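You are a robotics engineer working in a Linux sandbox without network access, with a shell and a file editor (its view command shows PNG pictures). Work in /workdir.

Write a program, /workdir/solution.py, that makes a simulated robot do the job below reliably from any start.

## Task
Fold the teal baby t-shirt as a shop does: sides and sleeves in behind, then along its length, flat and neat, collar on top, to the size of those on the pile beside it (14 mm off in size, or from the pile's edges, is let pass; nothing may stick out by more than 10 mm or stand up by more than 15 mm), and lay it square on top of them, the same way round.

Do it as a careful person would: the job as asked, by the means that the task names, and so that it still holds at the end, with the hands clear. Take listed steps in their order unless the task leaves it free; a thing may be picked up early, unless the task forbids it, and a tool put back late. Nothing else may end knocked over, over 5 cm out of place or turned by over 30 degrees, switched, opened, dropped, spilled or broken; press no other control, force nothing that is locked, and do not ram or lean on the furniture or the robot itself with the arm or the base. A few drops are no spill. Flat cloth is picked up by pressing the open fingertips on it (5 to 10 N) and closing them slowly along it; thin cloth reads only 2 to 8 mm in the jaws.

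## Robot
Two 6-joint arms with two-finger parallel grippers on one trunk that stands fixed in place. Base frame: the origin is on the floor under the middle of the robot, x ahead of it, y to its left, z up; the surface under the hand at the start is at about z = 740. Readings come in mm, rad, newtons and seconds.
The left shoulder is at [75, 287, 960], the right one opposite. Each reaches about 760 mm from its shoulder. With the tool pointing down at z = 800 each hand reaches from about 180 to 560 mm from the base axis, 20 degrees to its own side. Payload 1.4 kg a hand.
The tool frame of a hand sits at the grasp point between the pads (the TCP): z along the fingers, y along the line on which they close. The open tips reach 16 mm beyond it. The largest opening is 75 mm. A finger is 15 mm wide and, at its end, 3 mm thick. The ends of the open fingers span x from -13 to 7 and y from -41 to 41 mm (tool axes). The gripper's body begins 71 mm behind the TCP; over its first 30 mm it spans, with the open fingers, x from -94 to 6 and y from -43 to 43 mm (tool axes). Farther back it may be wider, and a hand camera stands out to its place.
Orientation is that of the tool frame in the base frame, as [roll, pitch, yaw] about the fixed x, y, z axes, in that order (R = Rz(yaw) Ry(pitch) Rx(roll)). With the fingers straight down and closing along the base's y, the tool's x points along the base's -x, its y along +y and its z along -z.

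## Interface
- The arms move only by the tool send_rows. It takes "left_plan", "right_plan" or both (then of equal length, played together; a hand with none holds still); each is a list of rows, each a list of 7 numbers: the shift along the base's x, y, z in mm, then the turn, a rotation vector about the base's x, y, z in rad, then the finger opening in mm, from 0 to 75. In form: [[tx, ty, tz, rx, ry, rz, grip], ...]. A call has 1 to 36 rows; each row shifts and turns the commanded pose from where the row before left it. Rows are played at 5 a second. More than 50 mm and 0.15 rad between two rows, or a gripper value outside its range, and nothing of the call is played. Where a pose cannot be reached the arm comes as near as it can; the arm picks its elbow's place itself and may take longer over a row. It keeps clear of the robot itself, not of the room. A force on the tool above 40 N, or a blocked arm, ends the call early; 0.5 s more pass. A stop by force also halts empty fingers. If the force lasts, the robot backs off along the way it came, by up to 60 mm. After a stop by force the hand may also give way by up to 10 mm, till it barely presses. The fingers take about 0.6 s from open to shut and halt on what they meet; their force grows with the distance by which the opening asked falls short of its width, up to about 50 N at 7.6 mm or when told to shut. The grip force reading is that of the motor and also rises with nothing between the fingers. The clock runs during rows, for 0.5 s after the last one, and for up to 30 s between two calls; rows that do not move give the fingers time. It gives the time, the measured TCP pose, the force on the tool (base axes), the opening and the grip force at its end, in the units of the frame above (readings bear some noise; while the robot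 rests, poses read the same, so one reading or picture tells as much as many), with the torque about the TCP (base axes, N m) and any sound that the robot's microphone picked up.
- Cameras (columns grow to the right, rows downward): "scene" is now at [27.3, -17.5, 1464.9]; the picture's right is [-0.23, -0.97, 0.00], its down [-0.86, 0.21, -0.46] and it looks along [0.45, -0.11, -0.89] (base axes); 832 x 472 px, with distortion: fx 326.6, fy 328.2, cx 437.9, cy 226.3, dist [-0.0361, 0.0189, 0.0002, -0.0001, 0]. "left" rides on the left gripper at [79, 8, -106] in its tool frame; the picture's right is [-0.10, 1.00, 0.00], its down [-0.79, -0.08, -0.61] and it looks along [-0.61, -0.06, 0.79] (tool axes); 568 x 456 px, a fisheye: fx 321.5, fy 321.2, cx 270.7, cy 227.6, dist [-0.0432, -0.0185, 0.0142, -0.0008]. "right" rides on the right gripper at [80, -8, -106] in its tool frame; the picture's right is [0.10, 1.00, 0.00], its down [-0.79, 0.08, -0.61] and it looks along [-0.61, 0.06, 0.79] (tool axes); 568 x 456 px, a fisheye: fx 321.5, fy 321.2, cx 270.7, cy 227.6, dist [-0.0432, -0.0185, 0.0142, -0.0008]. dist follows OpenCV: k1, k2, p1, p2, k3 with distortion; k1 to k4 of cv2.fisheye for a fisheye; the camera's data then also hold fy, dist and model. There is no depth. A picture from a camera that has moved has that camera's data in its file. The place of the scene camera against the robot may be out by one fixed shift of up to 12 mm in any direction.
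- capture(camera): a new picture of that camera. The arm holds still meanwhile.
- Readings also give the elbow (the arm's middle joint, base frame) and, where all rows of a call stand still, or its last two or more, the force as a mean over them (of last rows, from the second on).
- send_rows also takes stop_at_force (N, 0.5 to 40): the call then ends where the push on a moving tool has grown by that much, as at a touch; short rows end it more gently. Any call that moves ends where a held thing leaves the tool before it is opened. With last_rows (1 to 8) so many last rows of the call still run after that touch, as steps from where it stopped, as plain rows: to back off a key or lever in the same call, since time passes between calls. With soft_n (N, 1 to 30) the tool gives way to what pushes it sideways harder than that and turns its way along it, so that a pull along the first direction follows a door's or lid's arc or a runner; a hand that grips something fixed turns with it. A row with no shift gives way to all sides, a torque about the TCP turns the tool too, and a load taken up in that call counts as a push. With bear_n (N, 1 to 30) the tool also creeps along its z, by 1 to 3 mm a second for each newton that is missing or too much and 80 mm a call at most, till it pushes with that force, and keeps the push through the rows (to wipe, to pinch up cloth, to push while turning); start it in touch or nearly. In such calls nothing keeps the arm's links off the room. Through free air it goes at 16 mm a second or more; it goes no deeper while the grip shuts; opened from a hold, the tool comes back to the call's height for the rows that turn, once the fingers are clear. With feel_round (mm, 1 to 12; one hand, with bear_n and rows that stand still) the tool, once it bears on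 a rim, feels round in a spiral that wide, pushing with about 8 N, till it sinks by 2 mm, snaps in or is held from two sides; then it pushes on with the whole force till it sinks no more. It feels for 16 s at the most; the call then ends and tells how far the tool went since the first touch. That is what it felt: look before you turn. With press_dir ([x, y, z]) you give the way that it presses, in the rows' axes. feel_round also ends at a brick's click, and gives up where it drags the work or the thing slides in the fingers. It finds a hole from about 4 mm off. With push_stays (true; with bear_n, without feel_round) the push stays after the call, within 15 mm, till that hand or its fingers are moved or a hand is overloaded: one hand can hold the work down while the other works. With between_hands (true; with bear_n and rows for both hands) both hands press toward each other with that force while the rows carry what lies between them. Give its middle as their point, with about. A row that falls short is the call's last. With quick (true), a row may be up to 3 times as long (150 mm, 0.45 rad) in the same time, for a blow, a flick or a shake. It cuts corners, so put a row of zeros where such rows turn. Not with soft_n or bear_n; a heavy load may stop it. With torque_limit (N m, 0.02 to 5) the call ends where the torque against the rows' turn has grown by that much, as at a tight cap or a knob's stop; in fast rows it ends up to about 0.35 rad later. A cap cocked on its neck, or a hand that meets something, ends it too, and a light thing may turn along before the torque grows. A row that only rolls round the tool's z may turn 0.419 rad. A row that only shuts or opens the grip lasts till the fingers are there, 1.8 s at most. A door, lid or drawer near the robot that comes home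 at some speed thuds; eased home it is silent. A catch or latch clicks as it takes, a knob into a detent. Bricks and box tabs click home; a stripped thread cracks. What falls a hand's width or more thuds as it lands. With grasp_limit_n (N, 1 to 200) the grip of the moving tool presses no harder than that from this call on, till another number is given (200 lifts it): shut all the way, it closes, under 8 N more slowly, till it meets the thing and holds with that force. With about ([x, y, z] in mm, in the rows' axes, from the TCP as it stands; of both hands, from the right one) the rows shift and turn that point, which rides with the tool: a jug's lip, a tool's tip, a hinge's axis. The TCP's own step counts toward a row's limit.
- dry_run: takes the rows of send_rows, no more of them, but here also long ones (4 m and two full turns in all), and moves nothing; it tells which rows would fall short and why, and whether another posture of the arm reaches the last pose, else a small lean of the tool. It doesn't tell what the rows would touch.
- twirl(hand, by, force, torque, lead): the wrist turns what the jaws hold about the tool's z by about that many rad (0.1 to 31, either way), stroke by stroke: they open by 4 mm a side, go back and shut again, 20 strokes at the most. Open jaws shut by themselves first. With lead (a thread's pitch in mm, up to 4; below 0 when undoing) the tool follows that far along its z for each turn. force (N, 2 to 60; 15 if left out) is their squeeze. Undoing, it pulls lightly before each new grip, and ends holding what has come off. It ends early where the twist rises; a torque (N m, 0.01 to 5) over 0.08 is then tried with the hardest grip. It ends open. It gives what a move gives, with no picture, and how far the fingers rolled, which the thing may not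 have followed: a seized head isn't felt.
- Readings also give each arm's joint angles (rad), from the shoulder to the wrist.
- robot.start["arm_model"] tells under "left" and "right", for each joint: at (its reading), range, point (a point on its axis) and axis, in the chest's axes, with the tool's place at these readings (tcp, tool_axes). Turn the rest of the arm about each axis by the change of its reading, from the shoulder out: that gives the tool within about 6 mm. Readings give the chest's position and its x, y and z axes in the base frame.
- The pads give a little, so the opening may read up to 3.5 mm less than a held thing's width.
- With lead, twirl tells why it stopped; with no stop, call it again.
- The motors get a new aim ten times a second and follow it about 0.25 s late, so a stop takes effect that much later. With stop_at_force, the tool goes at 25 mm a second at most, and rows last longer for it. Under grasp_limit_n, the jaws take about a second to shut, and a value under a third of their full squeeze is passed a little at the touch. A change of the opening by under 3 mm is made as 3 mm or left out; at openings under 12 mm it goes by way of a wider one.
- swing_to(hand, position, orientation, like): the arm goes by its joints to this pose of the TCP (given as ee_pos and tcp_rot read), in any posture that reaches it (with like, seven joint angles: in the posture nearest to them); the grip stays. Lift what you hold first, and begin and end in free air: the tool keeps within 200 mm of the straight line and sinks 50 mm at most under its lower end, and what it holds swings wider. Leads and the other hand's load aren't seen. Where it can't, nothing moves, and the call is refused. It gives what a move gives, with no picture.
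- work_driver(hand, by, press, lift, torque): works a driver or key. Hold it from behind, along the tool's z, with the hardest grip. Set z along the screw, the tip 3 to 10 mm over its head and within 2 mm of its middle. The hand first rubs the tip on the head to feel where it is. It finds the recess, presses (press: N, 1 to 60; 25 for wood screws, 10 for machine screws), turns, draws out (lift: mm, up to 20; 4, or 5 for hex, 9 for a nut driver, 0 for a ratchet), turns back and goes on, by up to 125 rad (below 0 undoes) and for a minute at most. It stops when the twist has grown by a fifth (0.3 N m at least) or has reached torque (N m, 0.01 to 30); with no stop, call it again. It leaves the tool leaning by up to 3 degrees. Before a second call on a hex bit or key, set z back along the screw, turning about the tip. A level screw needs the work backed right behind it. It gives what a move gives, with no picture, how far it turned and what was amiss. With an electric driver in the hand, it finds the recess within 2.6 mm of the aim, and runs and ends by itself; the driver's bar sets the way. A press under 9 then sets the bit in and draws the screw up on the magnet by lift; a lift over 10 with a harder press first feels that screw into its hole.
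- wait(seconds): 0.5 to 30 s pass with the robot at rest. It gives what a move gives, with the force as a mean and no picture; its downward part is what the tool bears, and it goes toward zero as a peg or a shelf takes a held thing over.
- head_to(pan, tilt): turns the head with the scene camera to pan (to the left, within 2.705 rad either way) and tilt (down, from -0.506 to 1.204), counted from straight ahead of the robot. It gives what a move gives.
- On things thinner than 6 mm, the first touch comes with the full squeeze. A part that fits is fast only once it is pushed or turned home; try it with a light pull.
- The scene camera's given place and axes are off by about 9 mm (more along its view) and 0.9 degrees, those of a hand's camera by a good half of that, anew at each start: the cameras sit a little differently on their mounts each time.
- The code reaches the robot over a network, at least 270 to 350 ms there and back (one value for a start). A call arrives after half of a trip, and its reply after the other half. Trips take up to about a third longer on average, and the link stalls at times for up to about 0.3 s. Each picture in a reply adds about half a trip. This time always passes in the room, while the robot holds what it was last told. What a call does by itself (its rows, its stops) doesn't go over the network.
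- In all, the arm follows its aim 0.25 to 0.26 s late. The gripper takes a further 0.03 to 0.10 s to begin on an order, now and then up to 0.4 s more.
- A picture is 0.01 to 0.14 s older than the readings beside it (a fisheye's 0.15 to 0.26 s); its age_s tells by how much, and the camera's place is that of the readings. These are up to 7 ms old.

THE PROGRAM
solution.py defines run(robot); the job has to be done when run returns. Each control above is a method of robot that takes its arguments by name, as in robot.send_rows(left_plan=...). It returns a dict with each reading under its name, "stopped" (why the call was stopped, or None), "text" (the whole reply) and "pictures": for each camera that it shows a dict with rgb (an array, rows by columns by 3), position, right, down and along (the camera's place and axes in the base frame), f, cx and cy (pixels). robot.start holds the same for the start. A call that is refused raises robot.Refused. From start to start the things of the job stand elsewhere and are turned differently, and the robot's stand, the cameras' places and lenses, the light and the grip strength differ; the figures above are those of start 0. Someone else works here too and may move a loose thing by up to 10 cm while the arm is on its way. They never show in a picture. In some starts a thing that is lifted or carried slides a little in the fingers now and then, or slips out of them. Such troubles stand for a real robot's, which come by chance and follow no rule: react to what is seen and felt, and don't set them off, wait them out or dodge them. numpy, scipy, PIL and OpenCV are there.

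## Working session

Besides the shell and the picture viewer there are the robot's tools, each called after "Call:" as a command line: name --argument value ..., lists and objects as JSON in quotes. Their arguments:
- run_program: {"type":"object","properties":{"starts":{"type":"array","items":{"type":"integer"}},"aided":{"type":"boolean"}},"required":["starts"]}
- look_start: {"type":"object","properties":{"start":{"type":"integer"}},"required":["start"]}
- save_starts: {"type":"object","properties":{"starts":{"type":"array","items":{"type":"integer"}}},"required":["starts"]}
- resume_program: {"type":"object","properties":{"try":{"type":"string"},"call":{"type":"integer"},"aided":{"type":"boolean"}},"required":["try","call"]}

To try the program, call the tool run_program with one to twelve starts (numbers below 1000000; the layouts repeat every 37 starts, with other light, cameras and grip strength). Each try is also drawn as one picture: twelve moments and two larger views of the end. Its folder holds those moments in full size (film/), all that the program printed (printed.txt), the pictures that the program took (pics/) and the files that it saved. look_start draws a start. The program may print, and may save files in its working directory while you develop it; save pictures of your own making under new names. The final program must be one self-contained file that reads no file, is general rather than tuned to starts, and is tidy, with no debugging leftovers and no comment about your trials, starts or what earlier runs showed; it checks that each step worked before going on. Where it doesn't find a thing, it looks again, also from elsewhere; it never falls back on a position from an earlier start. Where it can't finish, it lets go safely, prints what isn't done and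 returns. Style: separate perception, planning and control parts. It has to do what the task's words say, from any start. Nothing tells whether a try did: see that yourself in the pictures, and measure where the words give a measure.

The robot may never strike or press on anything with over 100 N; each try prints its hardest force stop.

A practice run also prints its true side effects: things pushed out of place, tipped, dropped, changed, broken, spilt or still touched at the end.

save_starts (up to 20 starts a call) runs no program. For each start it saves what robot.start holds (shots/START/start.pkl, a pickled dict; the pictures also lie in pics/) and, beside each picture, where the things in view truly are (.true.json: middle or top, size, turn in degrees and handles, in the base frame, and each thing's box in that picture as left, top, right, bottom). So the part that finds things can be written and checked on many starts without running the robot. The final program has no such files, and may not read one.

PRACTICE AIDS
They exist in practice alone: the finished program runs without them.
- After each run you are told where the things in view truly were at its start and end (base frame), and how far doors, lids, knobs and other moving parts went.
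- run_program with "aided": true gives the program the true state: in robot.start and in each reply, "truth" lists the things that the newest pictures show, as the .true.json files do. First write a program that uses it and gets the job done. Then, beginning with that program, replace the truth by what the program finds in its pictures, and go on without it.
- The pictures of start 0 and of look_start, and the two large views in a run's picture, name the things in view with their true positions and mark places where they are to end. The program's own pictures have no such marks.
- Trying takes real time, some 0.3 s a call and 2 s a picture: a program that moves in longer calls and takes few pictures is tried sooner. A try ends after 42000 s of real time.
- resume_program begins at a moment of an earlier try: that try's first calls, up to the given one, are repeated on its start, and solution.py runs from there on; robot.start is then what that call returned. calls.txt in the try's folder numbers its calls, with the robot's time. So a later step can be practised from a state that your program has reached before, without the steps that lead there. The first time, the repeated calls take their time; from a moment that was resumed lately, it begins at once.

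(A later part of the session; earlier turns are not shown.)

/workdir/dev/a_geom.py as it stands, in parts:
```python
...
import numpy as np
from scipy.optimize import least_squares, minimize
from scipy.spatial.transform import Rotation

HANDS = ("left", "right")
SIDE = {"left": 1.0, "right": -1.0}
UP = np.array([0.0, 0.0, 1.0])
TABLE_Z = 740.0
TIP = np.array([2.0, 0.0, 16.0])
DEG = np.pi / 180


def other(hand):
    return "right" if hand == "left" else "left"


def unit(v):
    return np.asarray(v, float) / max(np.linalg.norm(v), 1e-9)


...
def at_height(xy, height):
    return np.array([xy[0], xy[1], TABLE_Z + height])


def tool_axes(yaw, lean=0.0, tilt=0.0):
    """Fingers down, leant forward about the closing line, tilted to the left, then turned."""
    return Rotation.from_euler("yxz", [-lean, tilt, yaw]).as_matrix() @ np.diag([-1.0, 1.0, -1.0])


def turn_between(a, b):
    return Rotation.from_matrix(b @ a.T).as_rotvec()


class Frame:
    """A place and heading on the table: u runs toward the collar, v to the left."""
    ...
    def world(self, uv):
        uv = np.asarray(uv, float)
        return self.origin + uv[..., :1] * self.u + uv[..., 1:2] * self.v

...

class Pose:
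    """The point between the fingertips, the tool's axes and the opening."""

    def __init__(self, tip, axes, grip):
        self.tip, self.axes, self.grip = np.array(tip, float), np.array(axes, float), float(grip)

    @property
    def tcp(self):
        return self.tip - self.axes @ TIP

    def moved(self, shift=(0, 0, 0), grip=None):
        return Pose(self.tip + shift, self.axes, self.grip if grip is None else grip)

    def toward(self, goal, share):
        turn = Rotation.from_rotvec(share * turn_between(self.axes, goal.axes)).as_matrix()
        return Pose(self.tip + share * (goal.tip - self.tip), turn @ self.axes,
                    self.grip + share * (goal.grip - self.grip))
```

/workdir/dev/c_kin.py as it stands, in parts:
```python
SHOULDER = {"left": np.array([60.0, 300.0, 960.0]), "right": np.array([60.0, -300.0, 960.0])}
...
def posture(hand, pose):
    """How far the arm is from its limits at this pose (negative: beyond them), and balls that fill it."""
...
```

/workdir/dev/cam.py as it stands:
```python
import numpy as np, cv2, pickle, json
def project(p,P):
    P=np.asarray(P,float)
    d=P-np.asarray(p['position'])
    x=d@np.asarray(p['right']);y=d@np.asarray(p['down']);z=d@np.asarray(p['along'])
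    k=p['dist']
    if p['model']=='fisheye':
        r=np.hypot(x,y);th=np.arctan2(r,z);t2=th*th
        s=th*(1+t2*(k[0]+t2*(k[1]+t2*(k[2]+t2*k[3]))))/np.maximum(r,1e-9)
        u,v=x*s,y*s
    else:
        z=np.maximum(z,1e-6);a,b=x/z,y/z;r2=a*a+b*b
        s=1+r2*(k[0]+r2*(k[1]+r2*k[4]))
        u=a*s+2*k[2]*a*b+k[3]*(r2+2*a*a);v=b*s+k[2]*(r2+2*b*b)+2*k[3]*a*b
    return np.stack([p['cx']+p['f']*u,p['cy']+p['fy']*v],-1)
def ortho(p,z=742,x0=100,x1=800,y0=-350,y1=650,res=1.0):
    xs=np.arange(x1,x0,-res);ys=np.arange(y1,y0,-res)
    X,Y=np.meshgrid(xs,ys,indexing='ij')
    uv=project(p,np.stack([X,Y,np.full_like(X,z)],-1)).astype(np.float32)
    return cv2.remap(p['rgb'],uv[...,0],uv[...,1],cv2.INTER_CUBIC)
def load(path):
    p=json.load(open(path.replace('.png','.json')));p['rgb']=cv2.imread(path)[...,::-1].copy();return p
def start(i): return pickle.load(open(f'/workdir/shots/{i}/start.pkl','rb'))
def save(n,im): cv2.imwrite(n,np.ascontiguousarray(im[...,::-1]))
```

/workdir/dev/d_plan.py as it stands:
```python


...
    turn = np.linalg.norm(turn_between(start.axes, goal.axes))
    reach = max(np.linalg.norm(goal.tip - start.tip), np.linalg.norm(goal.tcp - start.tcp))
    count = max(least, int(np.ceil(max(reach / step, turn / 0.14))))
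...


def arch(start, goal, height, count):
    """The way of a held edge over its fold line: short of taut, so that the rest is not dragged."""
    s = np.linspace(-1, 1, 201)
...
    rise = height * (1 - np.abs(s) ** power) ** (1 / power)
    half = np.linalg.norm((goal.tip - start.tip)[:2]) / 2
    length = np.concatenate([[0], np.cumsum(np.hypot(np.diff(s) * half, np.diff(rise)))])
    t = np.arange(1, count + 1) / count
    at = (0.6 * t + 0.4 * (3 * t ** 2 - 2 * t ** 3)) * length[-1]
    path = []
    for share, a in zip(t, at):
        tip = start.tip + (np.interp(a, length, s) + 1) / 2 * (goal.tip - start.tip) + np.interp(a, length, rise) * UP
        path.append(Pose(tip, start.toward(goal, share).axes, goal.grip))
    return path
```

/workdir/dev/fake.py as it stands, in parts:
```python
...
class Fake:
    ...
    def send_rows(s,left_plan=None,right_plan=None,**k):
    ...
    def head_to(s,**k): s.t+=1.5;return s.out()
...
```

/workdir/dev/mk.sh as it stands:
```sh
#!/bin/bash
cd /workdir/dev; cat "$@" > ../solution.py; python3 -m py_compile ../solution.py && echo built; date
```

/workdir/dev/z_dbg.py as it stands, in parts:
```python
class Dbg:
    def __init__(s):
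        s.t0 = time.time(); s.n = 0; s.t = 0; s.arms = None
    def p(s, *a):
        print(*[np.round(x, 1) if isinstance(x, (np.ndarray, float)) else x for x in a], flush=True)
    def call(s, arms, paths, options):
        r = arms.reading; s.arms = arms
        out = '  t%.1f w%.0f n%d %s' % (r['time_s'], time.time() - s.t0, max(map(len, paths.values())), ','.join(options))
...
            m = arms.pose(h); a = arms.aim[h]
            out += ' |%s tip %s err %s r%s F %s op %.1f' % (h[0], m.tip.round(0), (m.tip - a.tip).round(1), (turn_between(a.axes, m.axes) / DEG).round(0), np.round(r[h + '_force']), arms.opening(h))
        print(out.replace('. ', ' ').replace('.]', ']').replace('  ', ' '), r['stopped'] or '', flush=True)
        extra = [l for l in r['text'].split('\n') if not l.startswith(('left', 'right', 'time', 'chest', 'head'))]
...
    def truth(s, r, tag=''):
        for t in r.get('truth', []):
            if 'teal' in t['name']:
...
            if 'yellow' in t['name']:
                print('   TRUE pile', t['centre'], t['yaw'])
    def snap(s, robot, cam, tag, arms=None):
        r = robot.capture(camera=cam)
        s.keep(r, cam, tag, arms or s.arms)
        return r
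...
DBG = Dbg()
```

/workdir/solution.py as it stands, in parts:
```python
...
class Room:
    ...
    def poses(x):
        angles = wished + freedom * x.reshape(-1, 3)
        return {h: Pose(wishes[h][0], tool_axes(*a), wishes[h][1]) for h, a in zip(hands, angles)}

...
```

```bash
cd /workdir/dev; cat > fitcol.py <<'E'
exec(open('a_geom.py').read()+open('c_kin.py').read())
import pickle,glob,re
np.set_printoptions(precision=0,suppress=True,linewidth=150)
body=[];pair=[];free=[]
for f in glob.glob('../runs/006_*/probe.pkl'):
    for paths,text in pickle.load(open(f,'rb')):
        m=re.findall(r'\(row (\d+): ([^;]*); short by ([\d.]+)',text)
        P={h:[Pose(t,a,0) for t,a in v] for h,v in paths.items()}
        if not m: free.append({h:P[h][-1] for h in P});continue
        k,why,sh=min((int(a),b,float(c)) for a,b,c in m)
        if k==1: continue
        Q={h:P[h][k-2].toward(P[h][k-1],.3) for h in P}
        if 'body' in why and len(P)==1: body.append(Q['left'])
        elif 'other' in why: pair.append(Q)
        else: free.append({h:P[h][k-2] for h in P})
print(len(body),len(pair),len(free))
def frames(h,p):
    _,pts,_=posture(h,p)
    sh=pts[0]-(pts[1]-pts[0]);el=pts[3];wr=pts[8];kn=pts[9]
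    def fr(o,d):
        d=unit(d);t=unit(np.cross(UP,np.append((kn-SHOULDER[h])[:2],0)));return o,np.array([d,t,np.cross(d,t)]).T
    return [fr(sh,el-sh),fr(el,wr-el),fr(wr,kn-wr),(p.tcp,p.axes)]
S=[(0,66,0,0,38),(0,132,0,0,38),(0,200,0,0,38),(0,264,0,0,55),(1,70,0,40,40),(1,120,0,25,34),(1,165,0,15,34),(1,210,0,10,34),(2,0,0,0,42),(2,70,0,0,35),(2,70,0,40,35),
(3,-44,0,-135,35),(3,-20,28,-88,24),(3,-20,-28,-88,24),(3,-70,28,-88,24),(3,-70,-28,-88,24),(3,82,0,-110,20),(3,45,0,-118,12),(3,10,0,-125,12),(3,-15,0,-45,22),(3,-3,0,-5,12)]
link=np.array([s[0] for s in S]);S0=np.array([s[1:] for s in S],float)
def pack(L): return np.array([[f[0] for f in x] for x in L]),np.array([[f[1] for f in x] for x in L])
FB=pack([frames('left',p) for p in body]);FL=pack([frames('left',p['left']) for p in pair]);FR=pack([frames('right',p['right']) for p in pair])
fp=[p for p in free if len(p)==2];GL=pack([frames('left',p['left']) for p in fp]);GR=pack([frames('right',p['right']) for p in fp]);GB=pack([frames('left',p['left']) for p in free if len(p)==1])
def pts(F,S): return F[0][:,link]+np.einsum('nkij,kj->nki',F[1][:,link],S[:,:3])
def gap(A,B,S): return (np.linalg.norm(pts(A,S)[:,:,None]-pts(B,S)[:,None],axis=3)-S[:,3][:,None]-S[:,3]).min((1,2))
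def plate(F,S,b):
    p=pts(F,S)[:,8:];d=np.linalg.norm(np.maximum(np.stack([p[...,0]-b[0],np.abs(p[...,1])-b[3],np.maximum(p[...,2]-b[2],b[1]-p[...,2])],-1),0),axis=2)
    c=np.hypot(np.hypot(p[...,0]-60,p[...,1]-300),np.maximum(p[...,2]-b[5],0))-b[4]
    up=(np.linalg.norm(p[:,3:,None]-pts(F,S)[:,None,:3],axis=3)-S[:3,3]-S[11:,3][:,None]).min((1,2))
    return np.minimum((np.minimum(d,c)-S[8:,3]).min(1),up)
b0=np.array([160,860,890,400,45,970.])
def res(x,rep=False):
    S=x[6:].reshape(-1,4);b=x[:6]
    r=[plate(FB,S,b),gap(FL,FR,S),np.minimum(gap(GL,GR,S),0),np.minimum(plate(GB,S,b),0)]
    if rep:
        for a in r: print(len(a),np.percentile(a,[0,5,25,50,75,95,100]))
    return np.concatenate(r+[(S-S0).ravel()*.3,(b-b0)*.05])
x0=np.r_[b0,S0.ravel()];res(x0,True)
x=least_squares(res,x0,loss='soft_l1',f_scale=5,max_nfev=60).x;res(x,True);print(x[:6]);print(np.c_[link,x[6:].reshape(-1,4)].round().astype(int).tolist())
E
python3 fitcol.py
```

```text
158 39 161
158 [-23. -20.  -9.  -1.  10.  23.  53.]
39 [-42. -25. -14.  -5.  18.  29.  37.]
141 [-75. -58. -42. -28. -22.  -5.   0.]
20 [-12. -12.   0.   0.   0.   0.   0.]
158 [-18.  -3.  -0.  -0.  -0.   1.   7.]
39 [-13.  -8.  -1.   2.   6.  20.  25.]
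141 [-29.  -1.   0.   0.   0.   0.   0.]
20 [-0. -0. -0.  0.  0.  0.  0.]
[182. 790. 900. 450.  66. 999.]
[[0, 66, 0, 0, 38], [0, 132, 0, 0, 38], [0, 200, 0, 0, 38], [0, 264, 0, 0, 55], [1, 67, 0, 41, 36], [1, 121, -3, 20, 25], [1, 163, 2, 13, 8], [1, 212, 0, 16, 9], [2, 0, 0, 0, -28], [2, 95, -31, -3, 3], [2, 80, 1, 94, 25], [3, -44, -1, -140, 3], [3, -7, 31, -80, 0], [3, -24, -43, -92, 0], [3, -73, 41, -100, 10], [3, -124, -33, -99, 2], [3, 95, 5, -125, 0], [3, 35, 12, -144, 1], [3, 3, 6, -161, 10], [3, 4, 2, -37, 0], [3, -15, -5, 21, 0]]
```

```bash
cd /workdir/dev; python3 - <<'E'
s=open('fitcol.py').read()
s=s.replace("""        m=re.findall(r'\\(row (\\d+): ([^;]*); short by ([\\d.]+)',text)
        P={h:[Pose(t,a,0) for t,a in v] for h,v in paths.items()}
        if not m: free.append({h:P[h][-1] for h in P});continue
        k,why,sh=min((int(a),b,float(c)) for a,b,c in m)
        if k==1: continue
        Q={h:P[h][k-2].toward(P[h][k-1],.3) for h in P}
        if 'body' in why and len(P)==1: body.append(Q['left'])
        elif 'other' in why: pair.append(Q)
        else: free.append({h:P[h][k-2] for h in P})
""","""      for h,v in paths.items():
        P=[Pose(t,a,0) for t,a in v];o=other(h)
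        m=re.findall(h+r' hand would fall short[^(]*\\(row (\\d+): ([^;]*); short by ([\\d.]+)',text)
        if not m:
            free.append({h:P[-1],o:home[o]} if len(paths)==2 else {h:P[-1]});continue
        k,why=int(m[0][0]),m[0][1]
        if k==1: continue
        Q=P[k-2].toward(P[k-1],.3)
        if 'body' in why and h=='left': body.append(Q)
        elif 'other' in why: pair.append({h:Q,o:home[o]})
""").replace("body=[];","home = {'left': Pose([290, 300, 900], tool_axes(0), 0), 'right': Pose([270, -180, 900], tool_axes(0), 0)};body=[];").replace("(S-S0).ravel()*.3","((S-S0)*[.4,.4,.4,.7]).ravel()")
open('fitcol.py','w').write(s)
E
python3 fitcol.py
```

```text
158 40 326
158 [-23. -20.  -9.  -1.  10.  23.  53.]
40 [ 55.  74. 123. 195. 251. 293. 342.]
306 [-32.   0.   0.   0.   0.   0.   0.]
20 [-12. -12.   0.   0.   0.   0.   0.]
158 [-62.  -7.  -2.  -0.   2.   8.  18.]
40 [-3. -2.  1.  7. 26. 50. 57.]
306 [-23.  -4.   0.   0.   0.   0.   0.]
20 [0. 0. 0. 0. 0. 0. 0.]
[ 153.  846.  848.  424.   35. 1000.]
[[0, 64, 1, 9, 35], [0, 133, 0, 1, 37], [0, 200, 0, 0, 38], [0, 264, 0, 0, 55], [1, 70, 0, 40, 40], [1, 120, 0, 25, 34], [1, 164, -13, 26, 29], [1, 198, 1, 31, 25], [2, -27, 4, -3, 14], [2, 102, -41, 4, 25], [2, 120, 22, 30, 45], [3, -5, -23, -132, 35], [3, -9, 32, -82, 29], [3, -21, -21, -66, 40], [3, -116, 180, -71, 40], [3, -46, -335, -49, 18], [3, 73, 8, -127, 39], [3, 45, 0, -118, 12], [3, 10, 0, -125, 12], [3, -8, 4, -27, 34], [3, 8, 4, 8, 17]]
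```

```bash
cd /workdir/dev; python3 - <<'E'
s=open('fitcol.py').read()
s=s.replace("free.append({h:P[-1],o:home[o]} if len(paths)==2 else {h:P[-1]});continue","""
            if 'fall short' not in text and h=='left': free+=[{a:Pose(*paths[a][k],0) for a in paths} for k in (35,)]
            continue""".lstrip())
s=s.replace("pair.append({h:Q,o:home[o]})","pair.append({h:Q,o:Pose(*paths[o][k-2],0).toward(Pose(*paths[o][k-1],0),.3)}) if len(paths)==2 else 0")
s=s.replace("x0=np.r_","""def which(A,B):
    D=np.linalg.norm(pts(A,S0)[:,:,None]-pts(B,S0)[:,None],axis=3)-S0[:,3][:,None]-S0[:,3]
    return D
for n,D in (('hit',which(FL,FR)),('free',which(GL,GR))):
  for a in range(4):
    for b in range(a,4):
        d=np.minimum(D[:,link==a][:,:,link==b].min((1,2)),D[:,link==b][:,:,link==a].min((1,2)));
        if a>0:print(n,a,b,np.percentile(d,[0,5,25,50,75,100]))
raise SystemExit
x0=np.r_""")
open('fitcol2.py','w').write(s)
E
python3 fitcol2.py
```

```text
158 40 148
hit 1 1 [ 18.  41.  95. 111. 130. 178.]
hit 1 2 [  8.  15.  58.  80. 101. 145.]
hit 1 3 [ 73.  82. 108. 119. 129. 148.]
hit 2 2 [ 19.  21.  24.  28.  38. 136.]
hit 2 3 [ 2. 13. 21. 30. 40. 76.]
hit 3 3 [-42. -25. -15.  -5.  19. 108.]
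free 1 1 [-54. -44.  15.  53. 109. 197.]
free 1 2 [-60. -36.   1.  24.  62. 172.]
free 1 3 [ 38.  52.  71.  83. 105. 145.]
free 2 2 [-75. -55. -25.  11.  51. 110.]
free 2 3 [-37. -27.  -9.   5.  31.  72.]
free 3 3 [-62. -45. -31. -26. -21.   3.]
```

```bash
cd /workdir/dev; python3 - <<'E'
src=open('fitcol.py').read().split("def frames")[0]
exec(src)
T=np.array([p.tcp for p in body]);A=np.array([p.axes for p in body])
def d(x):
    b=x[:6];P=x[6:].reshape(-1,4);P=np.vstack([P,P*[1,-1,1,1]])
    p=T[:,None]+np.einsum('nij,kj->nki',A,P[:,:3])
    q=np.stack([p[...,0]-b[0],np.abs(p[...,1])-b[3],np.maximum(p[...,2]-b[2],b[1]-p[...,2])],-1)
    e=np.linalg.norm(np.maximum(q,0),axis=2)+np.minimum(q.max(2),0)
    c=np.hypot(np.hypot(p[...,0]-60,p[...,1]-300),np.maximum(p[...,2]-b[5],0))-b[4]
    return (np.minimum(e,c)-P[:,3]).min(1)
x0=np.r_[165,820,890,420,55,990, 82,8,-112,20, 40,0,-120,12, -44,0,-140,34, -10,35,-85,14, -80,35,-85,14, -3,0,5,12, -8,12,-45,14, -44,0,-190,40]
x=least_squares(lambda x:np.r_[d(x),(x-x0)*np.r_[[.03]*6,[.2]*32]],x0,loss='soft_l1',f_scale=4).x
print(x[:6]);print(x[6:].reshape(-1,4));r=d(x);print(np.percentile(r,[0,5,25,50,75,95,100]))
for i in np.argsort(r)[[0,1,2,3,-4,-3,-2,-1]]: print(r[i].round(),body[i].tip,Rotation.from_matrix(A[i]@np.diag([-1.,1,-1])).as_euler('yxz',degrees=True))
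E
```

```text
158 40 326
[151. 803. 857. 425.  49. 998.]
[[  93.   -2. -122.   20.]
 [  40.    0. -120.   12.]
 [ -45.   -2. -141.   36.]
 [ -11.   25.  -71.   30.]
 [ -73.   30.  -79.   26.]
 [   7.    7.   11.    9.]
 [  -8.    4.  -33.   29.]
 [ -44.    0. -190.   40.]]
[-17.  -4.  -2.  -0.   2.   6.  12.]
-17.0 [187. 372. 777.] [-4. 25. 19.]
-10.0 [229. 392. 800.] [-17. -22.  47.]
-9.0 [222. 175. 868.] [-28.  34. -65.]
-8.0 [285. 192. 800.] [-29.  32.  18.]
10.0 [306. 441. 742.] [ -6. -34.  45.]
10.0 [208. 238. 800.] [   7.  -11. -110.]
11.0 [292. 441. 764.] [-14. -23.  52.]
12.0 [180. 421. 840.] [-14.  12.  64.]
```

```bash
cd /workdir/dev; cat > c_kin.py <<'E'


SHOULDER = {"left": np.array([60.0, 300.0, 960.0]), "right": np.array([60.0, -300.0, 960.0])}
UPPER_ARM, FOREARM = 264.0, 252.3
HAND_BALLS = np.array([(93, 0, -122, 20), (40, 0, -120, 12), (-45, 0, -141, 36), (-11, 25, -71, 30),
                       (-11, -25, -71, 30), (-73, 30, -79, 26), (-73, -30, -79, 26),
                       (-8, 0, -33, 29), (3, 0, 5, 12)], float)
RADII = np.concatenate([[38, 38, 38, 55, 40, 34, 34, 34, 42, 42], HAND_BALLS[:, 3]])


def dot(a, b):
    return (a * b).sum(-1, keepdims=True)


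def units(v):
    return v / np.maximum(np.linalg.norm(v, axis=-1, keepdims=True), 1e-9)


def posture(hand, tips, axes):
    """For many poses: how far the arm is from its joints' limits, and the centres of balls that fill it."""
    x, y, z = axes[:, :, 0], axes[:, :, 1], axes[:, :, 2]
    tcp = tips - axes @ TIP
    knuckle = tcp - 44 * x - 169.9 * z
    out = units((knuckle - SHOULDER[hand]) * [1, 1, 0])
    across = np.cross(UP, out)
    link = units(z - dot(z, across) * across)
    wrist, shoulder = knuckle - 70.4 * link, SHOULDER[hand] + 20 * out

    def slope(v):
        return np.arctan2(v[:, 2:], dot(v, out))

    span = np.linalg.norm(wrist - shoulder, axis=1, keepdims=True)
    rise = slope(wrist - shoulder) + np.arccos(
        np.clip((UPPER_ARM ** 2 + span ** 2 - FOREARM ** 2) / (2 * UPPER_ARM * span), -1, 1))
    elbow = shoulder + UPPER_ARM * (np.cos(rise) * out + np.sin(rise) * UP)
    pitch = slope(wrist - elbow) - slope(link) - 0.24
    level = units(across - dot(across, z) * z)
    roll = np.arctan2(dot(np.cross(y, level), z), dot(level, y))
    slack = np.hstack([508 - span, span - 110, 200 * (1.52 - abs(pitch)), 200 * (2.02 - abs(roll)),
                       200 * (1.4 - abs(np.arcsin(np.clip(dot(z, across), -1, 1))))]).min(1)
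    bulge = np.cross(units(wrist - elbow), across)
    balls = [shoulder + s * (elbow - shoulder) for s in (0.25, 0.5, 0.75, 1)]
    balls += [elbow + s * (wrist - elbow) + b * bulge for s, b in ((0.28, 40), (0.48, 25), (0.65, 15), (0.83, 10))]
    on_hand = tcp[:, None] + np.einsum("nij,kj->nki", axes, HAND_BALLS[:, :3])
    return slack, np.concatenate([np.stack(balls + [wrist, knuckle], 1), on_hand], 1)


class Room:
    """What the arms keep clear of: the robot's own shelf, the table, the wall and the cupboard on the right."""

    def __init__(self, near, far, right):
        self.near, self.far, self.right = near, far, right

    def clearance(self, hand, balls):
        x, y, z = np.moveaxis(balls, -1, 0)
        cupboard = np.hypot(np.maximum(self.near + 155 - x, 0), np.maximum(y - self.right + 50, 0))
        furniture = (np.minimum(cupboard, self.far + 5 - x) - RADII).min(1) - 12
        table = (z - TABLE_Z - RADII)[:, :-2].min(1) - 12
        beyond = np.stack([x - 157, abs(y) - 430, abs(z - 830) - 32])
        shelf = np.linalg.norm(np.maximum(beyond, 0), axis=0) + np.minimum(beyond.max(0), 0)
        foot = np.hypot(np.hypot(x - 60, y - SHOULDER[hand][1]), np.maximum(z - 1000, 0)) - 54
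        body = (np.minimum(shelf, foot) - RADII)[:, 8:].min(1)
        folded = np.linalg.norm(balls[:, 10:, None] - balls[:, None, :3], axis=3) - RADII[10:, None] - RADII[:3]
        return np.min([furniture, table, body, folded.min((1, 2)) - 5], axis=0)

    def spare(self, poses):
        """poses: hand -> (tips, axes). The least room to spare at each, in mm; below zero is too tight."""
        arms = {hand: posture(hand, *pose) for hand, pose in poses.items()}
        spare = [np.minimum(slack, self.clearance(hand, balls)) for hand, (slack, balls) in arms.items()]
        if len(arms) == 2:
            apart = np.linalg.norm(arms["left"][1][:, 3:, None] - arms["right"][1][:, None, 3:], axis=3)
            spare.append((apart - RADII[3:, None] - RADII[3:]).min((1, 2)) - 28)
        return np.min(spare, axis=0)

    def spare_along(self, paths):
        count = max(len(p) for p in paths.values())
        padded = {h: p + p[-1:] * (count - len(p)) for h, p in paths.items()}
        return self.spare({h: (np.array([q.tip for q in p]), np.array([q.axes for q in p]))
                           for h, p in padded.items()})


def search(cost, size, rounds=9, count=160):
    """A vector that makes cost small, by repeated sampling round the best ones."""
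    rng = np.random.default_rng(0)
    best, spread = np.zeros((1, size)), np.full(size, 1.3)
    for _ in range(rounds):
        tries = np.vstack([best, best[rng.integers(len(best), size=count)] + spread * rng.normal(size=(count, size))])
        costs = cost(tries)
        best = tries[np.argsort(costs)[:8]]
        if costs.min() == 0:
            break
        spread = 0.45 * spread + 0.35 * best.std(0)
    return best[0]


def many_axes(angles):
    turns = np.stack([-angles[:, 1], angles[:, 2], angles[:, 0]], 1)
    return Rotation.from_euler("yxz", turns).as_matrix() @ np.diag([-1.0, 1.0, -1.0])


def choose_poses(room, wishes, lifts=(0,)):
    """wishes: hand -> (tip, grip, wished yaw, lean and tilt, how freely each of them may differ)."""
    def axes(x, k, hand):
        return many_axes(np.array(wishes[hand][2]) + np.array(wishes[hand][3]) * x[:, 3 * k:3 * k + 3])

    def cost(x):
        turned = {h: axes(x, k, h) for k, h in enumerate(wishes)}
        spare = np.min([room.spare({h: (np.tile(wishes[h][0] + lift * UP, (len(x), 1)), turned[h]) for h in wishes})
                        for lift in lifts], axis=0)
        return (x ** 2).sum(1) + (np.minimum(spare - 10, 0) / 4) ** 2

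    x = search(cost, 3 * len(wishes))[None]
    return {h: Pose(wishes[h][0], axes(x, k, h)[0], wishes[h][1]) for k, h in enumerate(wishes)}


def choose_detour(room, starts, goals, floor):
    """For each hand a pose halfway to its goal, by way of which both arms get there freely."""
    def between(tip_a, axes_a, tip_b, axes_b, share):
        turn = Rotation.from_matrix(axes_b @ np.swapaxes(axes_a, -1, -2)).as_rotvec()
        return tip_a + share * (tip_b - tip_a), Rotation.from_rotvec(share * turn).as_matrix() @ axes_a

    def halfway(x, k, hand):
        middle = starts[hand].toward(goals[hand], 0.5)
        turn = Rotation.from_rotvec(0.3 * x[:, 6 * k + 3:6 * k + 6]).as_matrix()
        return middle.tip + 50 * x[:, 6 * k:6 * k + 3], turn @ middle.axes

    ends = min(room.spare_along({h: [starts[h], goals[h]] for h in starts}).min(), 8)
    shares = (0.15, 0.35, 0.55, 0.8, 1)

    def cost(x):
        passed = {}
        for k, h in enumerate(starts):
            via = halfway(x, k, h)
            steps = [between(end.tip, end.axes, *via, s) for end in (starts[h], goals[h]) for s in shares]
            passed[h] = tuple(np.concatenate(part) for part in zip(*steps))
        short = np.minimum(room.spare(passed) - ends, 0).reshape(-1, len(x))
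        low = sum(np.minimum(passed[h][0][-len(x):, 2] - floor, 0) ** 2 for h in starts)
        return (x ** 2).sum(1) + ((short ** 2).sum(0) + low) / 6

    x = search(cost, 6 * len(starts), rounds=8, count=70)[None]
    return {h: Pose(*(part[0] for part in halfway(x, k, h)), goals[h].grip) for k, h in enumerate(starts)}
E
cat > t.py <<'E'
exec(open('a_geom.py').read()+open('c_kin.py').read()+open('d_plan.py').read())
import json
from cam import start
def ang(R):
    e=Rotation.from_matrix(R@np.diag([-1.,1,-1])).as_euler('yxz',degrees=True);return '%4d%4d%4d'%(e[2],-e[0],e[1])
PARK = {"left": Pose([200, 420, 940], tool_axes(25 * DEG), 40), "right": Pose([190, -235, 940], tool_axes(15 * DEG), 40)}
def way(room,a,b,fl):
    v=choose_detour(room,a,b,fl)
    return room.spare_along({h:line(a[h],v[h],least=12)+line(v[h],b[h],least=12) for h in a}).min()
t0=time.time()
for i in (0,1,2,5,9,11,16,22,23,27,28,33,35):
    t={x['name']:x for x in json.load(open(f'../shots/{i}/pics/000_scene.true.json'))['things']}
    s=t['teal baby t-shirt'];pv=t['larder left door']['pivot'];room=Room(pv[0]-165,pv[0]+315,pv[1]+56)
    c=np.array(s['own_corners'])[:,:2];o=(c[0]+c[1])/2;d=np.array(s['neck'][:2])-o;F=Frame(o,np.arctan2(d[1],d[0]))
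    st=start(i);S={h:Pose(st[h+'_ee_pos'],Rotation.from_euler('xyz',st[h+'_tcp_rot']).as_matrix(),0) for h in HANDS}
    out='%d pk%3.0f'%(o[0],way(room,S,PARK,800))
    for h in ('right','left'):
        k=SIDE[h];A=F.angle;g=other(h);u=max(10,225-F.world([0,k*134])[0])
        P=choose_poses(room,{h:(at_height(F.world([235,k*185]),0),30,[A+k*15*DEG,0,0],[.3,.4,0]),g:(at_height(F.world([u,k*130]),0),30,[A+k*25*DEG,0,0],[.3,.4,0])},(0,40))
        Q=choose_poses(room,{h:(at_height(F.world([240,k*-5]),15),0,[A,0,k*20*DEG],[.5,.4,.4]),g:(at_height(F.world([u,k*50]),15),0,[A+k*10*DEG,0,k*30*DEG],[.5,.4,.4])},(0,50))
        m=room.spare_along({h:[P[h]]+arch(P[h],Q[h],90,12),g:[P[g]]+arch(P[g],Q[g],30,12)})
        out+=f' |{ang(P[h].axes)}>{ang(Q[h].axes)} hem{ang(P[g].axes)}>{ang(Q[g].axes)} m{m[0]:3.0f}{m.min():4.0f}{m[-1]:3.0f} w{way(room,PARK,{a:P[a].moved([0,0,50]) for a in P},800):3.0f}'
    print('%2d'%i,out)
print(time.time()-t0)
E
python3 t.py
```

```text
 0 270 pk -3 | -18   0   0>  30  21   5 hem -41  13   0>  -5   4 -47 m 10  -6 11 w  7 |  19   0   0> -38  24   3 hem  29   7   0>   0   0  46 m  8 -13 10 w  7
 1 194 pk 16 |  13  -3   0> -26   4   3 hem  -5  -6   0> -13   0 -10 m  5 -32 10 w  4 |  16 -14   0>  22   0   4 hem  -6  -7   0>  -8  -3  13 m  6  -6 11 w  5
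 2 179 pk  4 | -13 -10   0>  31  -4   8 hem -70  10   0>  10  -7 -24 m  9  -1  8 w  6 |  24 -26   0>   5  -8 -16 hem  21  -8   0> -27 -17  27 m  8   4 10 w 10
 5 351 pk  1 | -10  22   0>  19  44  10 hem -26  26   0>  -6  15 -23 m  9 -28 12 w  5 |  11  16   0> -35  21  12 hem  28  39   0>  -6  16  43 m 12  -1 11 w  9
 9 180 pk 16 |  -2 -12   0> -29  11  -6 hem  11  -7   0>  -1  -4 -20 m  5 -26  9 w  3 |  29 -27   0> -18  -2 -10 hem  22  -8   0> -12 -18  31 m  8   1  9 w  7
11 181 pk 16 |  17   2   0> -28   0   0 hem   0 -10   0> -11   0 -10 m  8 -55  8 w  7 |  31 -19   0> -46   7   0 hem  15  -8   0> -24 -12  27 m  8  -8 10 w  4
16 283 pk -6 |   6  23   0>  51  30 -11 hem -32  22   0>  -7   6 -41 m  8  -8 16 w  5 |  19  -2   0>  34   4  -5 hem  41  19   0>   5   2  31 m  9   9  9 w  8
22 198 pk -2 | -12   2   0> -12  -6   0 hem -71  15   0>  14  -5 -17 m  8  -9 10 w  4 |  23 -16   0>  31  -9 -12 hem  38  -7   0> -20  -4  18 m  9  -3  7 w  5
23 351 pk  4 | -11  16   0>  16  41  -5 hem -26  23   0>  -7  18 -32 m 10 -29 11 w  5 |  11  18   0> -38  26  14 hem  25  31   0>  -9  13  40 m  9 -14 10 w  7
27 180 pk 14 |  -7 -12   0>   1  -8   4 hem  28 -10   0>  27 -11 -25 m 12   9 12 w  7 |  24 -27   0> -24   6 -13 hem  31  -7   0> -14 -14  30 m  8  -2  8 w 11
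28 221 pk 10 |  -6  -4   0> -24   8   4 hem -13  -6   0> -23   0 -11 m  5 -15  9 w  2 |  27  -6   0>  29  13   0 hem  13  -7   0>  -3  -4  17 m  7  -9  9 w  3
33 275 pk 16 | -10   1   0> -31  15  -4 hem -44  25   0>   0  -3 -24 m  9   8 16 w  5 |  35   3   0> -41  34   5 hem  32  10   0>   0   1  28 m 10 -38 10 w  5
35 178 pk 16 | -16 -12   0> -42 -18  -4 hem -67   7   0> -24  -7 -20 m  7   7  9 w  6 |  25 -22   0> -34   8  -9 hem  17  -8   0> -24 -14  29 m  8  -2  9 w  6
9.119005918502808
```

```bash
cd /workdir/dev; python3 - <<'E'
s=open('a_geom.py').read()
a=s.index('def tool_axes');b=s.index('def turn_between')
s=s[:a]+'''def tool_axes(angles):
    """angles: yaw, lean, tilt. Fingers down, leant forward about the closing line, tilted left, then turned."""
    turns = np.asarray(angles, float)[..., [1, 2, 0]] * [-1, 1, 1]
    return Rotation.from_euler("yxz", turns).as_matrix() @ FINGERS_DOWN


def tool_angles(axes):
    return Rotation.from_matrix(axes @ FINGERS_DOWN).as_euler("yxz")[[2, 0, 1]] * [1, -1, 1]


'''+s[b:s.index('class Pose')]+'''class Pose:
    """The point between the fingertips, the tool's angles and the opening."""

    def __init__(self, tip, angles, grip):
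        self.tip, self.angles, self.grip = np.array(tip, float), np.array(angles, float), float(grip)
        self.axes = tool_axes(self.angles)

    @property
    def tcp(self):
        return self.tip - self.axes @ TIP

    def moved(self, shift=(0, 0, 0), grip=None):
        return Pose(self.tip + shift, self.angles, self.grip if grip is None else grip)

    def toward(self, goal, share):
        return Pose(*(a + share * (b - a) for a, b in
                      ((self.tip, goal.tip), (self.angles, goal.angles), (self.grip, goal.grip))))
'''
s=s.replace("DEG = np.pi / 180\n","DEG = np.pi / 180\nFINGERS_DOWN = np.diag([-1.0, 1.0, -1.0])\n").replace("from scipy.optimize import least_squares, minimize\n","from scipy.optimize import least_squares\n")
open('a_geom.py','w').write(s)
s=open('c_kin.py').read()
s=s[:s.index('def search')]
s=s.replace("return np.min([furniture, table, body, folded.min((1, 2)) - 5], axis=0)","return [furniture, table, body, folded.min((1, 2)) - 5]")
a=s.index("    def spare(self");
s=s[:a]+'''    def spare(self, poses):
        """poses: hand -> (tips, angles). The room to spare in mm, a row for each kind of limit."""
        arms = {hand: posture(hand, tips, tool_axes(angles)) for hand, (tips, angles) in poses.items()}
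        spare = [row for hand, (slack, balls) in arms.items() for row in [slack] + self.clearance(hand, balls)]
        if len(arms) == 2:
            apart = np.linalg.norm(arms["left"][1][:, 3:, None] - arms["right"][1][:, None, 3:], axis=3)
            apart = apart - RADII[3:, None] - RADII[3:]
            spare += [apart[:, :7].min((1, 2)) - 26, apart[:, :, :7].min((1, 2)) - 26,
                      apart[:, 7:, 7:].min((1, 2)) - 10]
        return np.array(spare)

    def least_spare(self, paths):
        count = max(len(p) for p in paths.values())
        padded = {h: p + p[-1:] * (count - len(p)) for h, p in paths.items()}
        return self.spare({h: (np.array([q.tip for q in p]), np.array([q.angles for q in p]))
                           for h, p in padded.items()}).min()


class Move:
    """A hand's wished way from one pose to another, and how freely the planner may depart from it."""

    def __init__(self, start, goal, arch=0.0, free_start=(0, 0, 0), free_goal=(0, 0, 0), roam=0.0, way=None):
        self.start, self.goal, self.roam = start, goal, roam
        self.freedom = np.array([free_start, free_goal, (0.3, 0.25, 0.25)], float)
        self.way = arch_way(start.tip, goal.tip, arch) if way is None else np.array(way, float)

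    def at(self, t, x):
        """Tips and angles at the shares t of the way, for each row of departures x."""
        t = np.asarray(t, float)
        length = np.concatenate([[0], np.cumsum(np.linalg.norm(np.diff(self.way, axis=0), axis=1) + 1e-6)])
        tips = np.stack([np.interp(t * length[-1], length, c) for c in self.way.T], -1)
        t = t[None, :, None]
        bump = 4 * t * (1 - t)
        first, last, middle = (self.freedom[k] * x[:, None, 3 * k:3 * k + 3] for k in range(3))
        angles = (1 - t) * (self.start.angles + first) + t * (self.goal.angles + last) + bump * middle
        shift = self.roam * x[:, None, 9:12]
        shift[..., 2] = np.maximum(shift[..., 2], 0)
        return tips + bump * shift, angles


def arch_way(start, goal, height):
    """The way of a held edge over its fold line: short of taut, so that the rest is not dragged along."""
    s = np.linspace(-1, 1, 81)[:, None]
    power = np.where(s < 0, 1.4, 1.6)
    return start + (s + 1) / 2 * (goal - start) + height * (1 - abs(s) ** power) ** (1 / power) * UP


def minimise(residuals, size):
    """Damped Gauss-Newton from the wish itself and, if that stays tight, from the best of some samples."""
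    def descend(x):
        for _ in range(14):
            r = residuals(np.vstack([x, x + 0.02 * np.eye(size)]))
            slope = (r[1:] - r[0]) / 0.02
            steps = np.array([np.linalg.solve(slope @ slope.T + damping * np.eye(size), -slope @ r[0])
                              for damping in (0, 3, 30, 300)])
            tries = x + np.vstack([steps, 0.4 * steps])
            costs = (residuals(tries) ** 2).sum(1)
            if costs.min() > 0.99 * (r[0] ** 2).sum() - 1e-3:
                return (r[0] ** 2).sum(), x
            x = tries[np.argmin(costs)]
        return costs.min(), x

    best = descend(np.zeros(size))
    if best[0] > 12:
        samples = np.random.default_rng(0).normal(size=(120, size))
        seeds = samples[np.argsort((residuals(samples) ** 2).sum(1))[:2]]
        best = min([best] + [descend(x) for x in seeds], key=lambda found: found[0])
    return best[1]


def plan_moves(room, moves, step=45.0, hover=0.0):
    """Paths for hands that move together, each from its first pose to its last, at most step mm a row."""
    checks = np.linspace(0, 1, 11)

    def residuals(x):
        poses = {}
        for k, (hand, move) in enumerate(moves.items()):
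            tips, angles = move.at(np.append(checks, [0, 1]), x[:, 12 * k:12 * k + 12])
            tips[:, -2:, 2] += hover
            poses[hand] = tips.reshape(-1, 3), angles.reshape(-1, 3)
        spare = room.spare(poses).T.reshape(len(x), -1)
        return np.hstack([x, np.minimum(spare - 8, 0) / 4])

    x = minimise(residuals, 12 * len(moves))
    for count in range(2, 100):
        t = np.linspace(0, 1, count + 1)
        t = 0.7 * t + 0.3 * (3 * t ** 2 - 2 * t ** 3)
        ways = [move.at(t, x[None, 12 * k:12 * k + 12]) for k, move in enumerate(moves.values())]
        if all(np.linalg.norm(np.diff(tips[0], axis=0), axis=1).max() <= step
               and np.linalg.norm(np.diff(angles[0], axis=0), axis=1).max() <= 0.135 for tips, angles in ways):
            break
    return {hand: [Pose(*pose, move.goal.grip) for pose in zip(tips[0], angles[0])]
            for (hand, move), (tips, angles) in zip(moves.items(), ways)}


def line(start, goal, step=45.0, least=1):
    turn = np.linalg.norm(goal.angles - start.angles)
    count = max(least, int(np.ceil(max(np.linalg.norm(goal.tip - start.tip) / step, turn / 0.135))))
    return [start.toward(goal, (k + 1) / count) for k in range(count)]
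'''
open('c_kin.py','w').write(s)
E
cat > e_ctl.py <<'E'


class Trouble(Exception):
    """A step did not go as planned."""


class Arms:
    """Plays paths of poses and keeps track of where the hands were told to be."""

    def __init__(self, robot):
        self.robot, self.reading = robot, robot.start
        self.aim = {h: self.pose(h) for h in HANDS}
        self.room = None

    def pose(self, hand):
        axes = Rotation.from_euler("xyz", self.reading[hand + "_tcp_rot"]).as_matrix()
        return Pose(self.reading[hand + "_ee_pos"] + axes @ TIP, tool_angles(axes), min(75.0, self.opening(hand)))

    def opening(self, hand):
        return float(self.reading[hand + "_opening"])

    def play(self, paths, **options):
        """True if all rows were played; otherwise the aims are set to where the hands are."""
        dense = {h: [self.aim[h]] for h in paths}
        for k in range(max(len(p) for p in paths.values())):
            goals = {h: p[min(k, len(p) - 1)] for h, p in paths.items()}
            count = max(len(line(dense[h][-1], g, 47.0)) for h, g in goals.items())
            for h, g in goals.items():
                dense[h] += line(dense[h][-1], g, 47.0, count)
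        rows = {h: [np.concatenate([b.tcp - a.tcp, turn_between(a.axes, b.axes), [np.clip(b.grip, 0, 75)]]).tolist()
                    for a, b in zip(p, p[1:])] for h, p in dense.items()}
        for first in range(0, len(dense[next(iter(paths))]) - 1, 36):
            self.reading = self.robot.send_rows(**{h + "_plan": r[first:first + 36] for h, r in rows.items()}, **options)
            for h, p in dense.items():
                self.aim[h] = p[min(first + 36, len(p) - 1)]
            DBG.call(self, dense, options)  # DEV
            if self.reading["stopped"] or "out of reach" in self.reading["text"]:
                for h in paths:
                    self.aim[h] = self.pose(h).moved(grip=self.aim[h].grip)
                return False
        return True

    def route(self, goals, starts=None):
        """Free paths to these poses; a hand without a goal is kept clear of."""
        starts = starts or self.aim
        moves = {h: Move(starts[h], goals[h], roam=45.0) for h in goals}
        still = [h for h in HANDS if h not in goals]
        for h in still:
            moves[h] = Move(self.aim[h], self.aim[h])
            moves[h].freedom *= 0
        paths = plan_moves(self.room, moves)
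        DBG.p('   route spare', self.room.least_spare(paths))  # DEV
        return {h: paths[h][1:] for h in goals}
E
python3 - <<'E'
s=open('/workdir/dev/z_dbg.py').read()
s=s.replace("s.t0 = time.time(); s.n = 0;","s.f = open('log.txt', 'w'); s.t0 = time.time(); s.n = 0;").replace("print(*[np","print(*[np").replace("flush=True)","file=s.f, flush=True)")
s=s.replace("if extra: print('     ', str(extra)[:400])","extra += [l for l in r['text'].split('\\n') if 'reach' in l]\n        if any(extra): s.p('     ', str(extra)[:400])")
s=s.replace("print('   TRUE', tag, {k: v for k, v in t.items() if k not in ('name', 'box')})","s.p('   TRUE', tag, str({k: v for k, v in t.items() if k not in ('name', 'box', 'corners')}).replace('.0', ''))").replace("print('   TRUE pile'","s.p('   TRUE pile'")
s=s.replace("out = '  t%.1f","s.k = getattr(s, 'k', 0); out = '  t%.1f")
open('/workdir/dev/z_dbg.py','w').write(s)
E
cat > x_exp.py <<'E'


PARK = {"left": Pose([200, 420, 940], [25 * DEG, 0, 0], 40), "right": Pose([190, -235, 940], [15 * DEG, 0, 0], 40)}


def must(ok):
    if not ok:
        raise Trouble('stopped')


def pinch(arms, spots, inward):
    paths = {h: [arms.aim[h].toward(p, .6), p] + [p] * 4 for h, p in spots.items()}
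    must(arms.play(paths, bear_n=6, press_dir=[0, 0, -1]))
    for h in spots:
        DBG.snap(arms.robot, h, 'press')
    paths = {}
    for h, p in spots.items():
        d = np.append(inward[h], 0)
        paths[h] = [p.moved(d * p.grip / 2 * s * .8, p.grip * (1 - s)) for s in (.2, .4, .6, .8, 1)]
        paths[h] += [paths[h][-1].moved(d * .3)]
    must(arms.play(paths, bear_n=6, press_dir=[0, 0, -1]))
    for h in spots:
        arms.aim[h].tip[2] = arms.pose(h).tip[2] - 4.5
        DBG.snap(arms.robot, h, 'shut')


def fold(arms, jobs, F):
    """jobs: hand -> (held xy, goal xy, side, yaw wish, grip, end height, end tilt)"""
    moves = {}
    for a, (p, q, k, yaw, grip, hgt, tilt) in jobs.items():
        moves[a] = Move(Pose(at_height(p, 0), [yaw, 0, 0], 0), Pose(at_height(q, hgt), [F.angle, 0, k * tilt * DEG], 0), .9 * np.linalg.norm(p - q) / 2, (.25, .4, 0), (.4, .4, .4))
    paths = plan_moves(arms.room, moves, 32, 40)
    DBG.p('fold spare', arms.room.least_spare(paths), {a: (np.round(p[0].angles / DEG), np.round(p[-1].angles / DEG)) for a, p in paths.items()})
    inward = {a: -jobs[a][2] * unit(paths[a][0].axes[:2, 1]) for a in jobs}
    P = {a: Pose(at_height(jobs[a][0] - inward[a] * (jobs[a][4] / 2 + 1.5), 3), paths[a][0].angles, jobs[a][4]) for a in jobs}
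    goals = {a: P[a].moved([0, 0, 60]) if a in jobs else PARK[a] for a in HANDS}
    way = arms.route(goals)
    must(arms.play({a: way[a] + [P[a].moved([0, 0, 18]) if a in jobs else PARK[a]] for a in HANDS}))
    for a in jobs:
        DBG.snap(arms.robot, a, 'hover')
    pinch(arms, P, inward)
    paths = {a: [p.moved([0, 0, arms.pose(a).tip[2] - 742]) for p in paths[a][1:]] for a in jobs}
    must(arms.play(paths))
    for a in jobs:
        DBG.snap(arms.robot, a, 'over')
    out = {}
    for a in jobs:
        d = np.append(-jobs[a][2] * F.v, 0); Q = paths[a][-1]
        out[a] = [Q.moved(d * 1, 12), Q.moved(d * 4, 22), Q.moved(d * 10 + 3 * UP, 22), Q.moved(d * 18 + 15 * UP, 22), Q.moved(d * 15 + 55 * UP, 22)]
    way = arms.route({a: PARK[a] for a in jobs}, {a: out[a][-1] for a in jobs})
    must(arms.play({a: out[a] + way[a] for a in jobs}))
    r = DBG.snap(arms.robot, 'scene', 'folded'); DBG.truth(r)
    return r


def run(robot):
    arms = Arms(robot)
    t = {x['name']: x for x in robot.start['truth']}
    s = t['teal baby t-shirt']; pv = t['larder left door']['pivot']; arms.room = Room(pv[0] - 165, pv[0] + 315, pv[1] + 56)
    mode, deep = {453: ('two', 14), 455: ('two', 22), 460: ('cuff', 14), 456: ('cuff', 22), 462: ('hem', 14), 466: ('hem', 22), 488: ('cuff', 18), 511: ('two', 18)}[int(s['centre'][0])]
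    DBG.p(mode, deep)
    robot.head_to(pan=0.2, tilt=1.05)
    must(arms.play(arms.route(PARK)))
    r = DBG.snap(robot, 'scene', 'start')
    c = np.array(s['own_corners'])[:, :2]; o = (c[0] + c[1]) / 2; d = np.array(s['neck'][:2]) - o
    F = Frame(o, np.arctan2(d[1], d[0])); A = F.angle
    for h in ('right', 'left'):
        k = SIDE[h]; g = other(h)
        def job(what):
            now = np.array([x for x in r['truth'] if 'teal' in x['name']][0]['own_corners'])[:, :2]
            i = {('hem', 'right'): 0, ('hem', 'left'): 1, ('cuff', 'left'): 2, ('cuff', 'right'): 3}[what, h]
            uv = np.array([235 + .3 * deep, k * (194 - deep * .95)]) if what == 'cuff' else np.array([13, k * (134.5 - deep)])
            return (F.world(uv) + now[i] - c[i], F.world([uv[0], k * (2 * 80 + 7) - uv[1]]), k, A + k * 15 * DEG, deep + 13) + ((18, 20) if what == 'cuff' else (14, 30))
        if mode == 'two':
            r = fold(arms, {h: job('cuff'), g: job('hem')}, F)
        else:
            r = fold(arms, {h: job(mode)}, F)
            r = fold(arms, {h: job('hem' if mode == 'cuff' else 'cuff')}, F)
E
rm d_plan.py; ./mk.sh a_geom.py c_kin.py e_ctl.py z_dbg.py x_exp.py; for i in 0 36 14 13 24 25; do /usr/bin/env bash -c "time python3 fake.py $i" 2>&1 | grep -E 'real|Err|File'; grep -E 'spare' /tmp/fk/log.txt | sed 's/array//g;s/   route spare/R/;s/fold spare/F/;s/\.,//g' | tr -d '\n' | tr -s ' ' | cut -c1-420; echo; done
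```

```text
built
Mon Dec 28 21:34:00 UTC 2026
real	0m2.855s
R 6.2F 5.7 {'right': (([-21 4 0.]), ([-18 18 -2.])), 'left': (([-23 7 0.]), ([-10 6 -17.]))}R -8.1R -5.5F 2.9 {'left': (([18 1 0.]), ([ 14 11 -15.])), 'right': (([10 -2 0.]), ([-1 5 27.]))}R 5.8R -12.7

real	0m2.117s
R 4.5F 6.2 {'right': (([10 15 0.]), ([-31 13 14.])), 'left': (([-15 5 0.]), ([ -1 5 -24.]))}R 6.6R -5.1F 6.7 {'left': (([16 8 0.]), ([ 4 10 -5.])), 'right': (([25 10 0.]), ([-1 4 27.]))}R -9.1R -4.9

real	0m1.497s
R 16.1F 8.2 {'right': (([-8 3 0.]), ([ 12 17 -10.]))}R 8.4R -2.8F 23.4 {'right': (([-8 0 0.]), ([ 7 0 -30.]))}R 16.1R 16.1F 7.7 {'left': (([22 -4 0.]), ([ 4 25 -7.]))}R 14.2R -6.4F 18.1 {'left': (([22 0 0.]), ([ 6 4 23.]))}R 10.3R -26.5

real	0m1.526s
R 16.1F 22.3 {'right': (([-21 0 0.]), ([ -6 0 -30.]))}R 16.1R -5.3F 7.7 {'right': (([-18 5 0.]), ([-3 19 1.]))}R 10.7R -6.2F 25.1 {'left': (([9 0 0.]), ([-6 0 30.]))}R 15.2R 14.2F 8.0 {'left': (([11 6 0.]), ([-11 24 3.]))}R 9.6R -4.8

real	0m1.732s
R 3.5F 7.8 {'right': (([-20 12 0.]), ([ 0 32 17.]))}R 8.1R -4.7F 7.6 {'right': (([-19 -4 0.]), ([ 0 6 -15.]))}R 16.1R -37.3F 8.0 {'left': (([11 7 0.]), ([-10 18 12.]))}R 7.3R -1.7F 34.8 {'left': (([10 0 0.]), ([-5 0 30.]))}R 16.1R 16.1

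real	0m2.178s
R 16.1F 7.2 {'right': (([-17 12 0.]), ([-8 22 14.])), 'left': (([-15 9 0.]), ([ 15 17 -17.]))}R -7.6R -9.2F 6.9 {'left': (([17 14 0.]), ([ 4 24 -14.])), 'right': (([11 10 0.]), ([-22 17 12.]))}R -0.7R -9.5
```

```bash
cd /workdir/dev; python3 - <<'E'
s=open('x_exp.py').read()
s=s.replace('''PARK = {"left": Pose([200, 420, 940], [25 * DEG, 0, 0], 40), "right": Pose([190, -235, 940], [15 * DEG, 0, 0], 40)}''','''PARK = {"left": Pose([265, 420, 965], [30 * DEG, 0, 0], 40), "right": Pose([230, -250, 965], [0, 8 * DEG, 0], 40)}''')
s=s.replace("Q.moved(d * 18 + 15 * UP, 22), Q.moved(d * 15 + 55 * UP, 22)]","Q.moved(d * 14 + 15 * UP, 22), Q.moved(d * 4 + 45 * UP, 22)]")
open('x_exp.py','w').write(s)
s=open('e_ctl.py').read()
s=s.replace("DBG.p('   route spare', self.room.least_spare(paths))  # DEV","DBG.spare(self.room, paths)  # DEV")
open('e_ctl.py','w').write(s)
s=open('z_dbg.py').read()
s=s.replace("    def truth(","""    def spare(s, room, paths):
        a = room.spare({h: (np.array([q.tip for q in p]), np.array([q.angles for q in p])) for h, p in paths.items()})
        i, j = np.unravel_index(a.argmin(), a.shape)
        names = [h[0] + n for h in paths for n in ('Reach', 'Furn', 'Table', 'Body', 'Fold')] + ['AA', 'AA', 'HH']
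        if a.min() < 3: s.p('   route spare', round(a.min()), names[i], '%d/%d' % (j, a.shape[1]))
    def truth(""")
open('z_dbg.py','w').write(s)
s=open('c_kin.py').read()
s=s.replace("checks = np.linspace(0, 1, 11)","checks = np.linspace(0, 1, 15)")
open('c_kin.py','w').write(s)
E
./mk.sh a_geom.py c_kin.py e_ctl.py z_dbg.py x_exp.py; for i in 0 36 14 15 13 12 24 25; do /usr/bin/env bash -c "time python3 fake.py $i" 2>&1 | grep -E 'Err|File'; grep -E 'spare' /tmp/fk/log.txt | sed 's/{.*//g;s/   route spare/ R/;s/fold spare/ F/;s/\.,//g' | tr -d '\n' | tr -s ' ' | cut -c1-420; echo; done
```

```text
built
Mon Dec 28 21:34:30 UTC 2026
 F 6.9 R -7 lReach 16/17 R 1 HH 1/15 F 7.6 R 3 HH 2/16

 R 2 rFurn 5/6 F 6.6 R 2 rFurn 0/15 R 2 rFurn 16/17 F 7.5 R -9 rReach 12/13 R 2 rFurn 13/14

 F 8.4 F 23.4 F 8.0 F 18.4 R -3 lReach 0/14

 F 8.6 F 19.8 F 7.8 F 17.9 R -2 lReach 0/13

 F 22.3 F 7.6 F 25.1 F 8.1 

 R 2 rFurn 6/7 F 28.2 R 2 rFurn 0/8 R 1 rReach 0/9 F 7.1 R 2 rFurn 0/13 R 2 rFurn 13/14 F 28.4 R 2 rFurn 0/9 R 2 rFurn 0/11 F 8.3 R 2 rFurn 0/10 R 2 rFurn 0/14

 F 8.3 F 9.1 R 3 rReach 0/11 F 8.6 F 34.8 

 F 7.3 R -7 lReach 16/17 R 1 HH 1/15 F 7.6 
```

```bash
cd /workdir/dev; sed -i 's/P\[a\].moved(\[0, 0, 60\])/P[a].moved([0, 0, 42])/; s/plan_moves(arms.room, moves, 32, 40)/plan_moves(arms.room, moves, 32, 50)/' x_exp.py; ./mk.sh a_geom.py c_kin.py e_ctl.py z_dbg.py x_exp.py; python3 fake.py 25 && grep spare /tmp/fk/log.txt | cut -c1-50
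```

```text
built
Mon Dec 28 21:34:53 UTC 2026
fold spare 7.4 {'right': (array([-17.,  12.,   0.]
   route spare -2 lReach 16/17
   route spare 0 HH 1/15
fold spare 7.1 {'left': (array([17., 14.,  0.]), a
```

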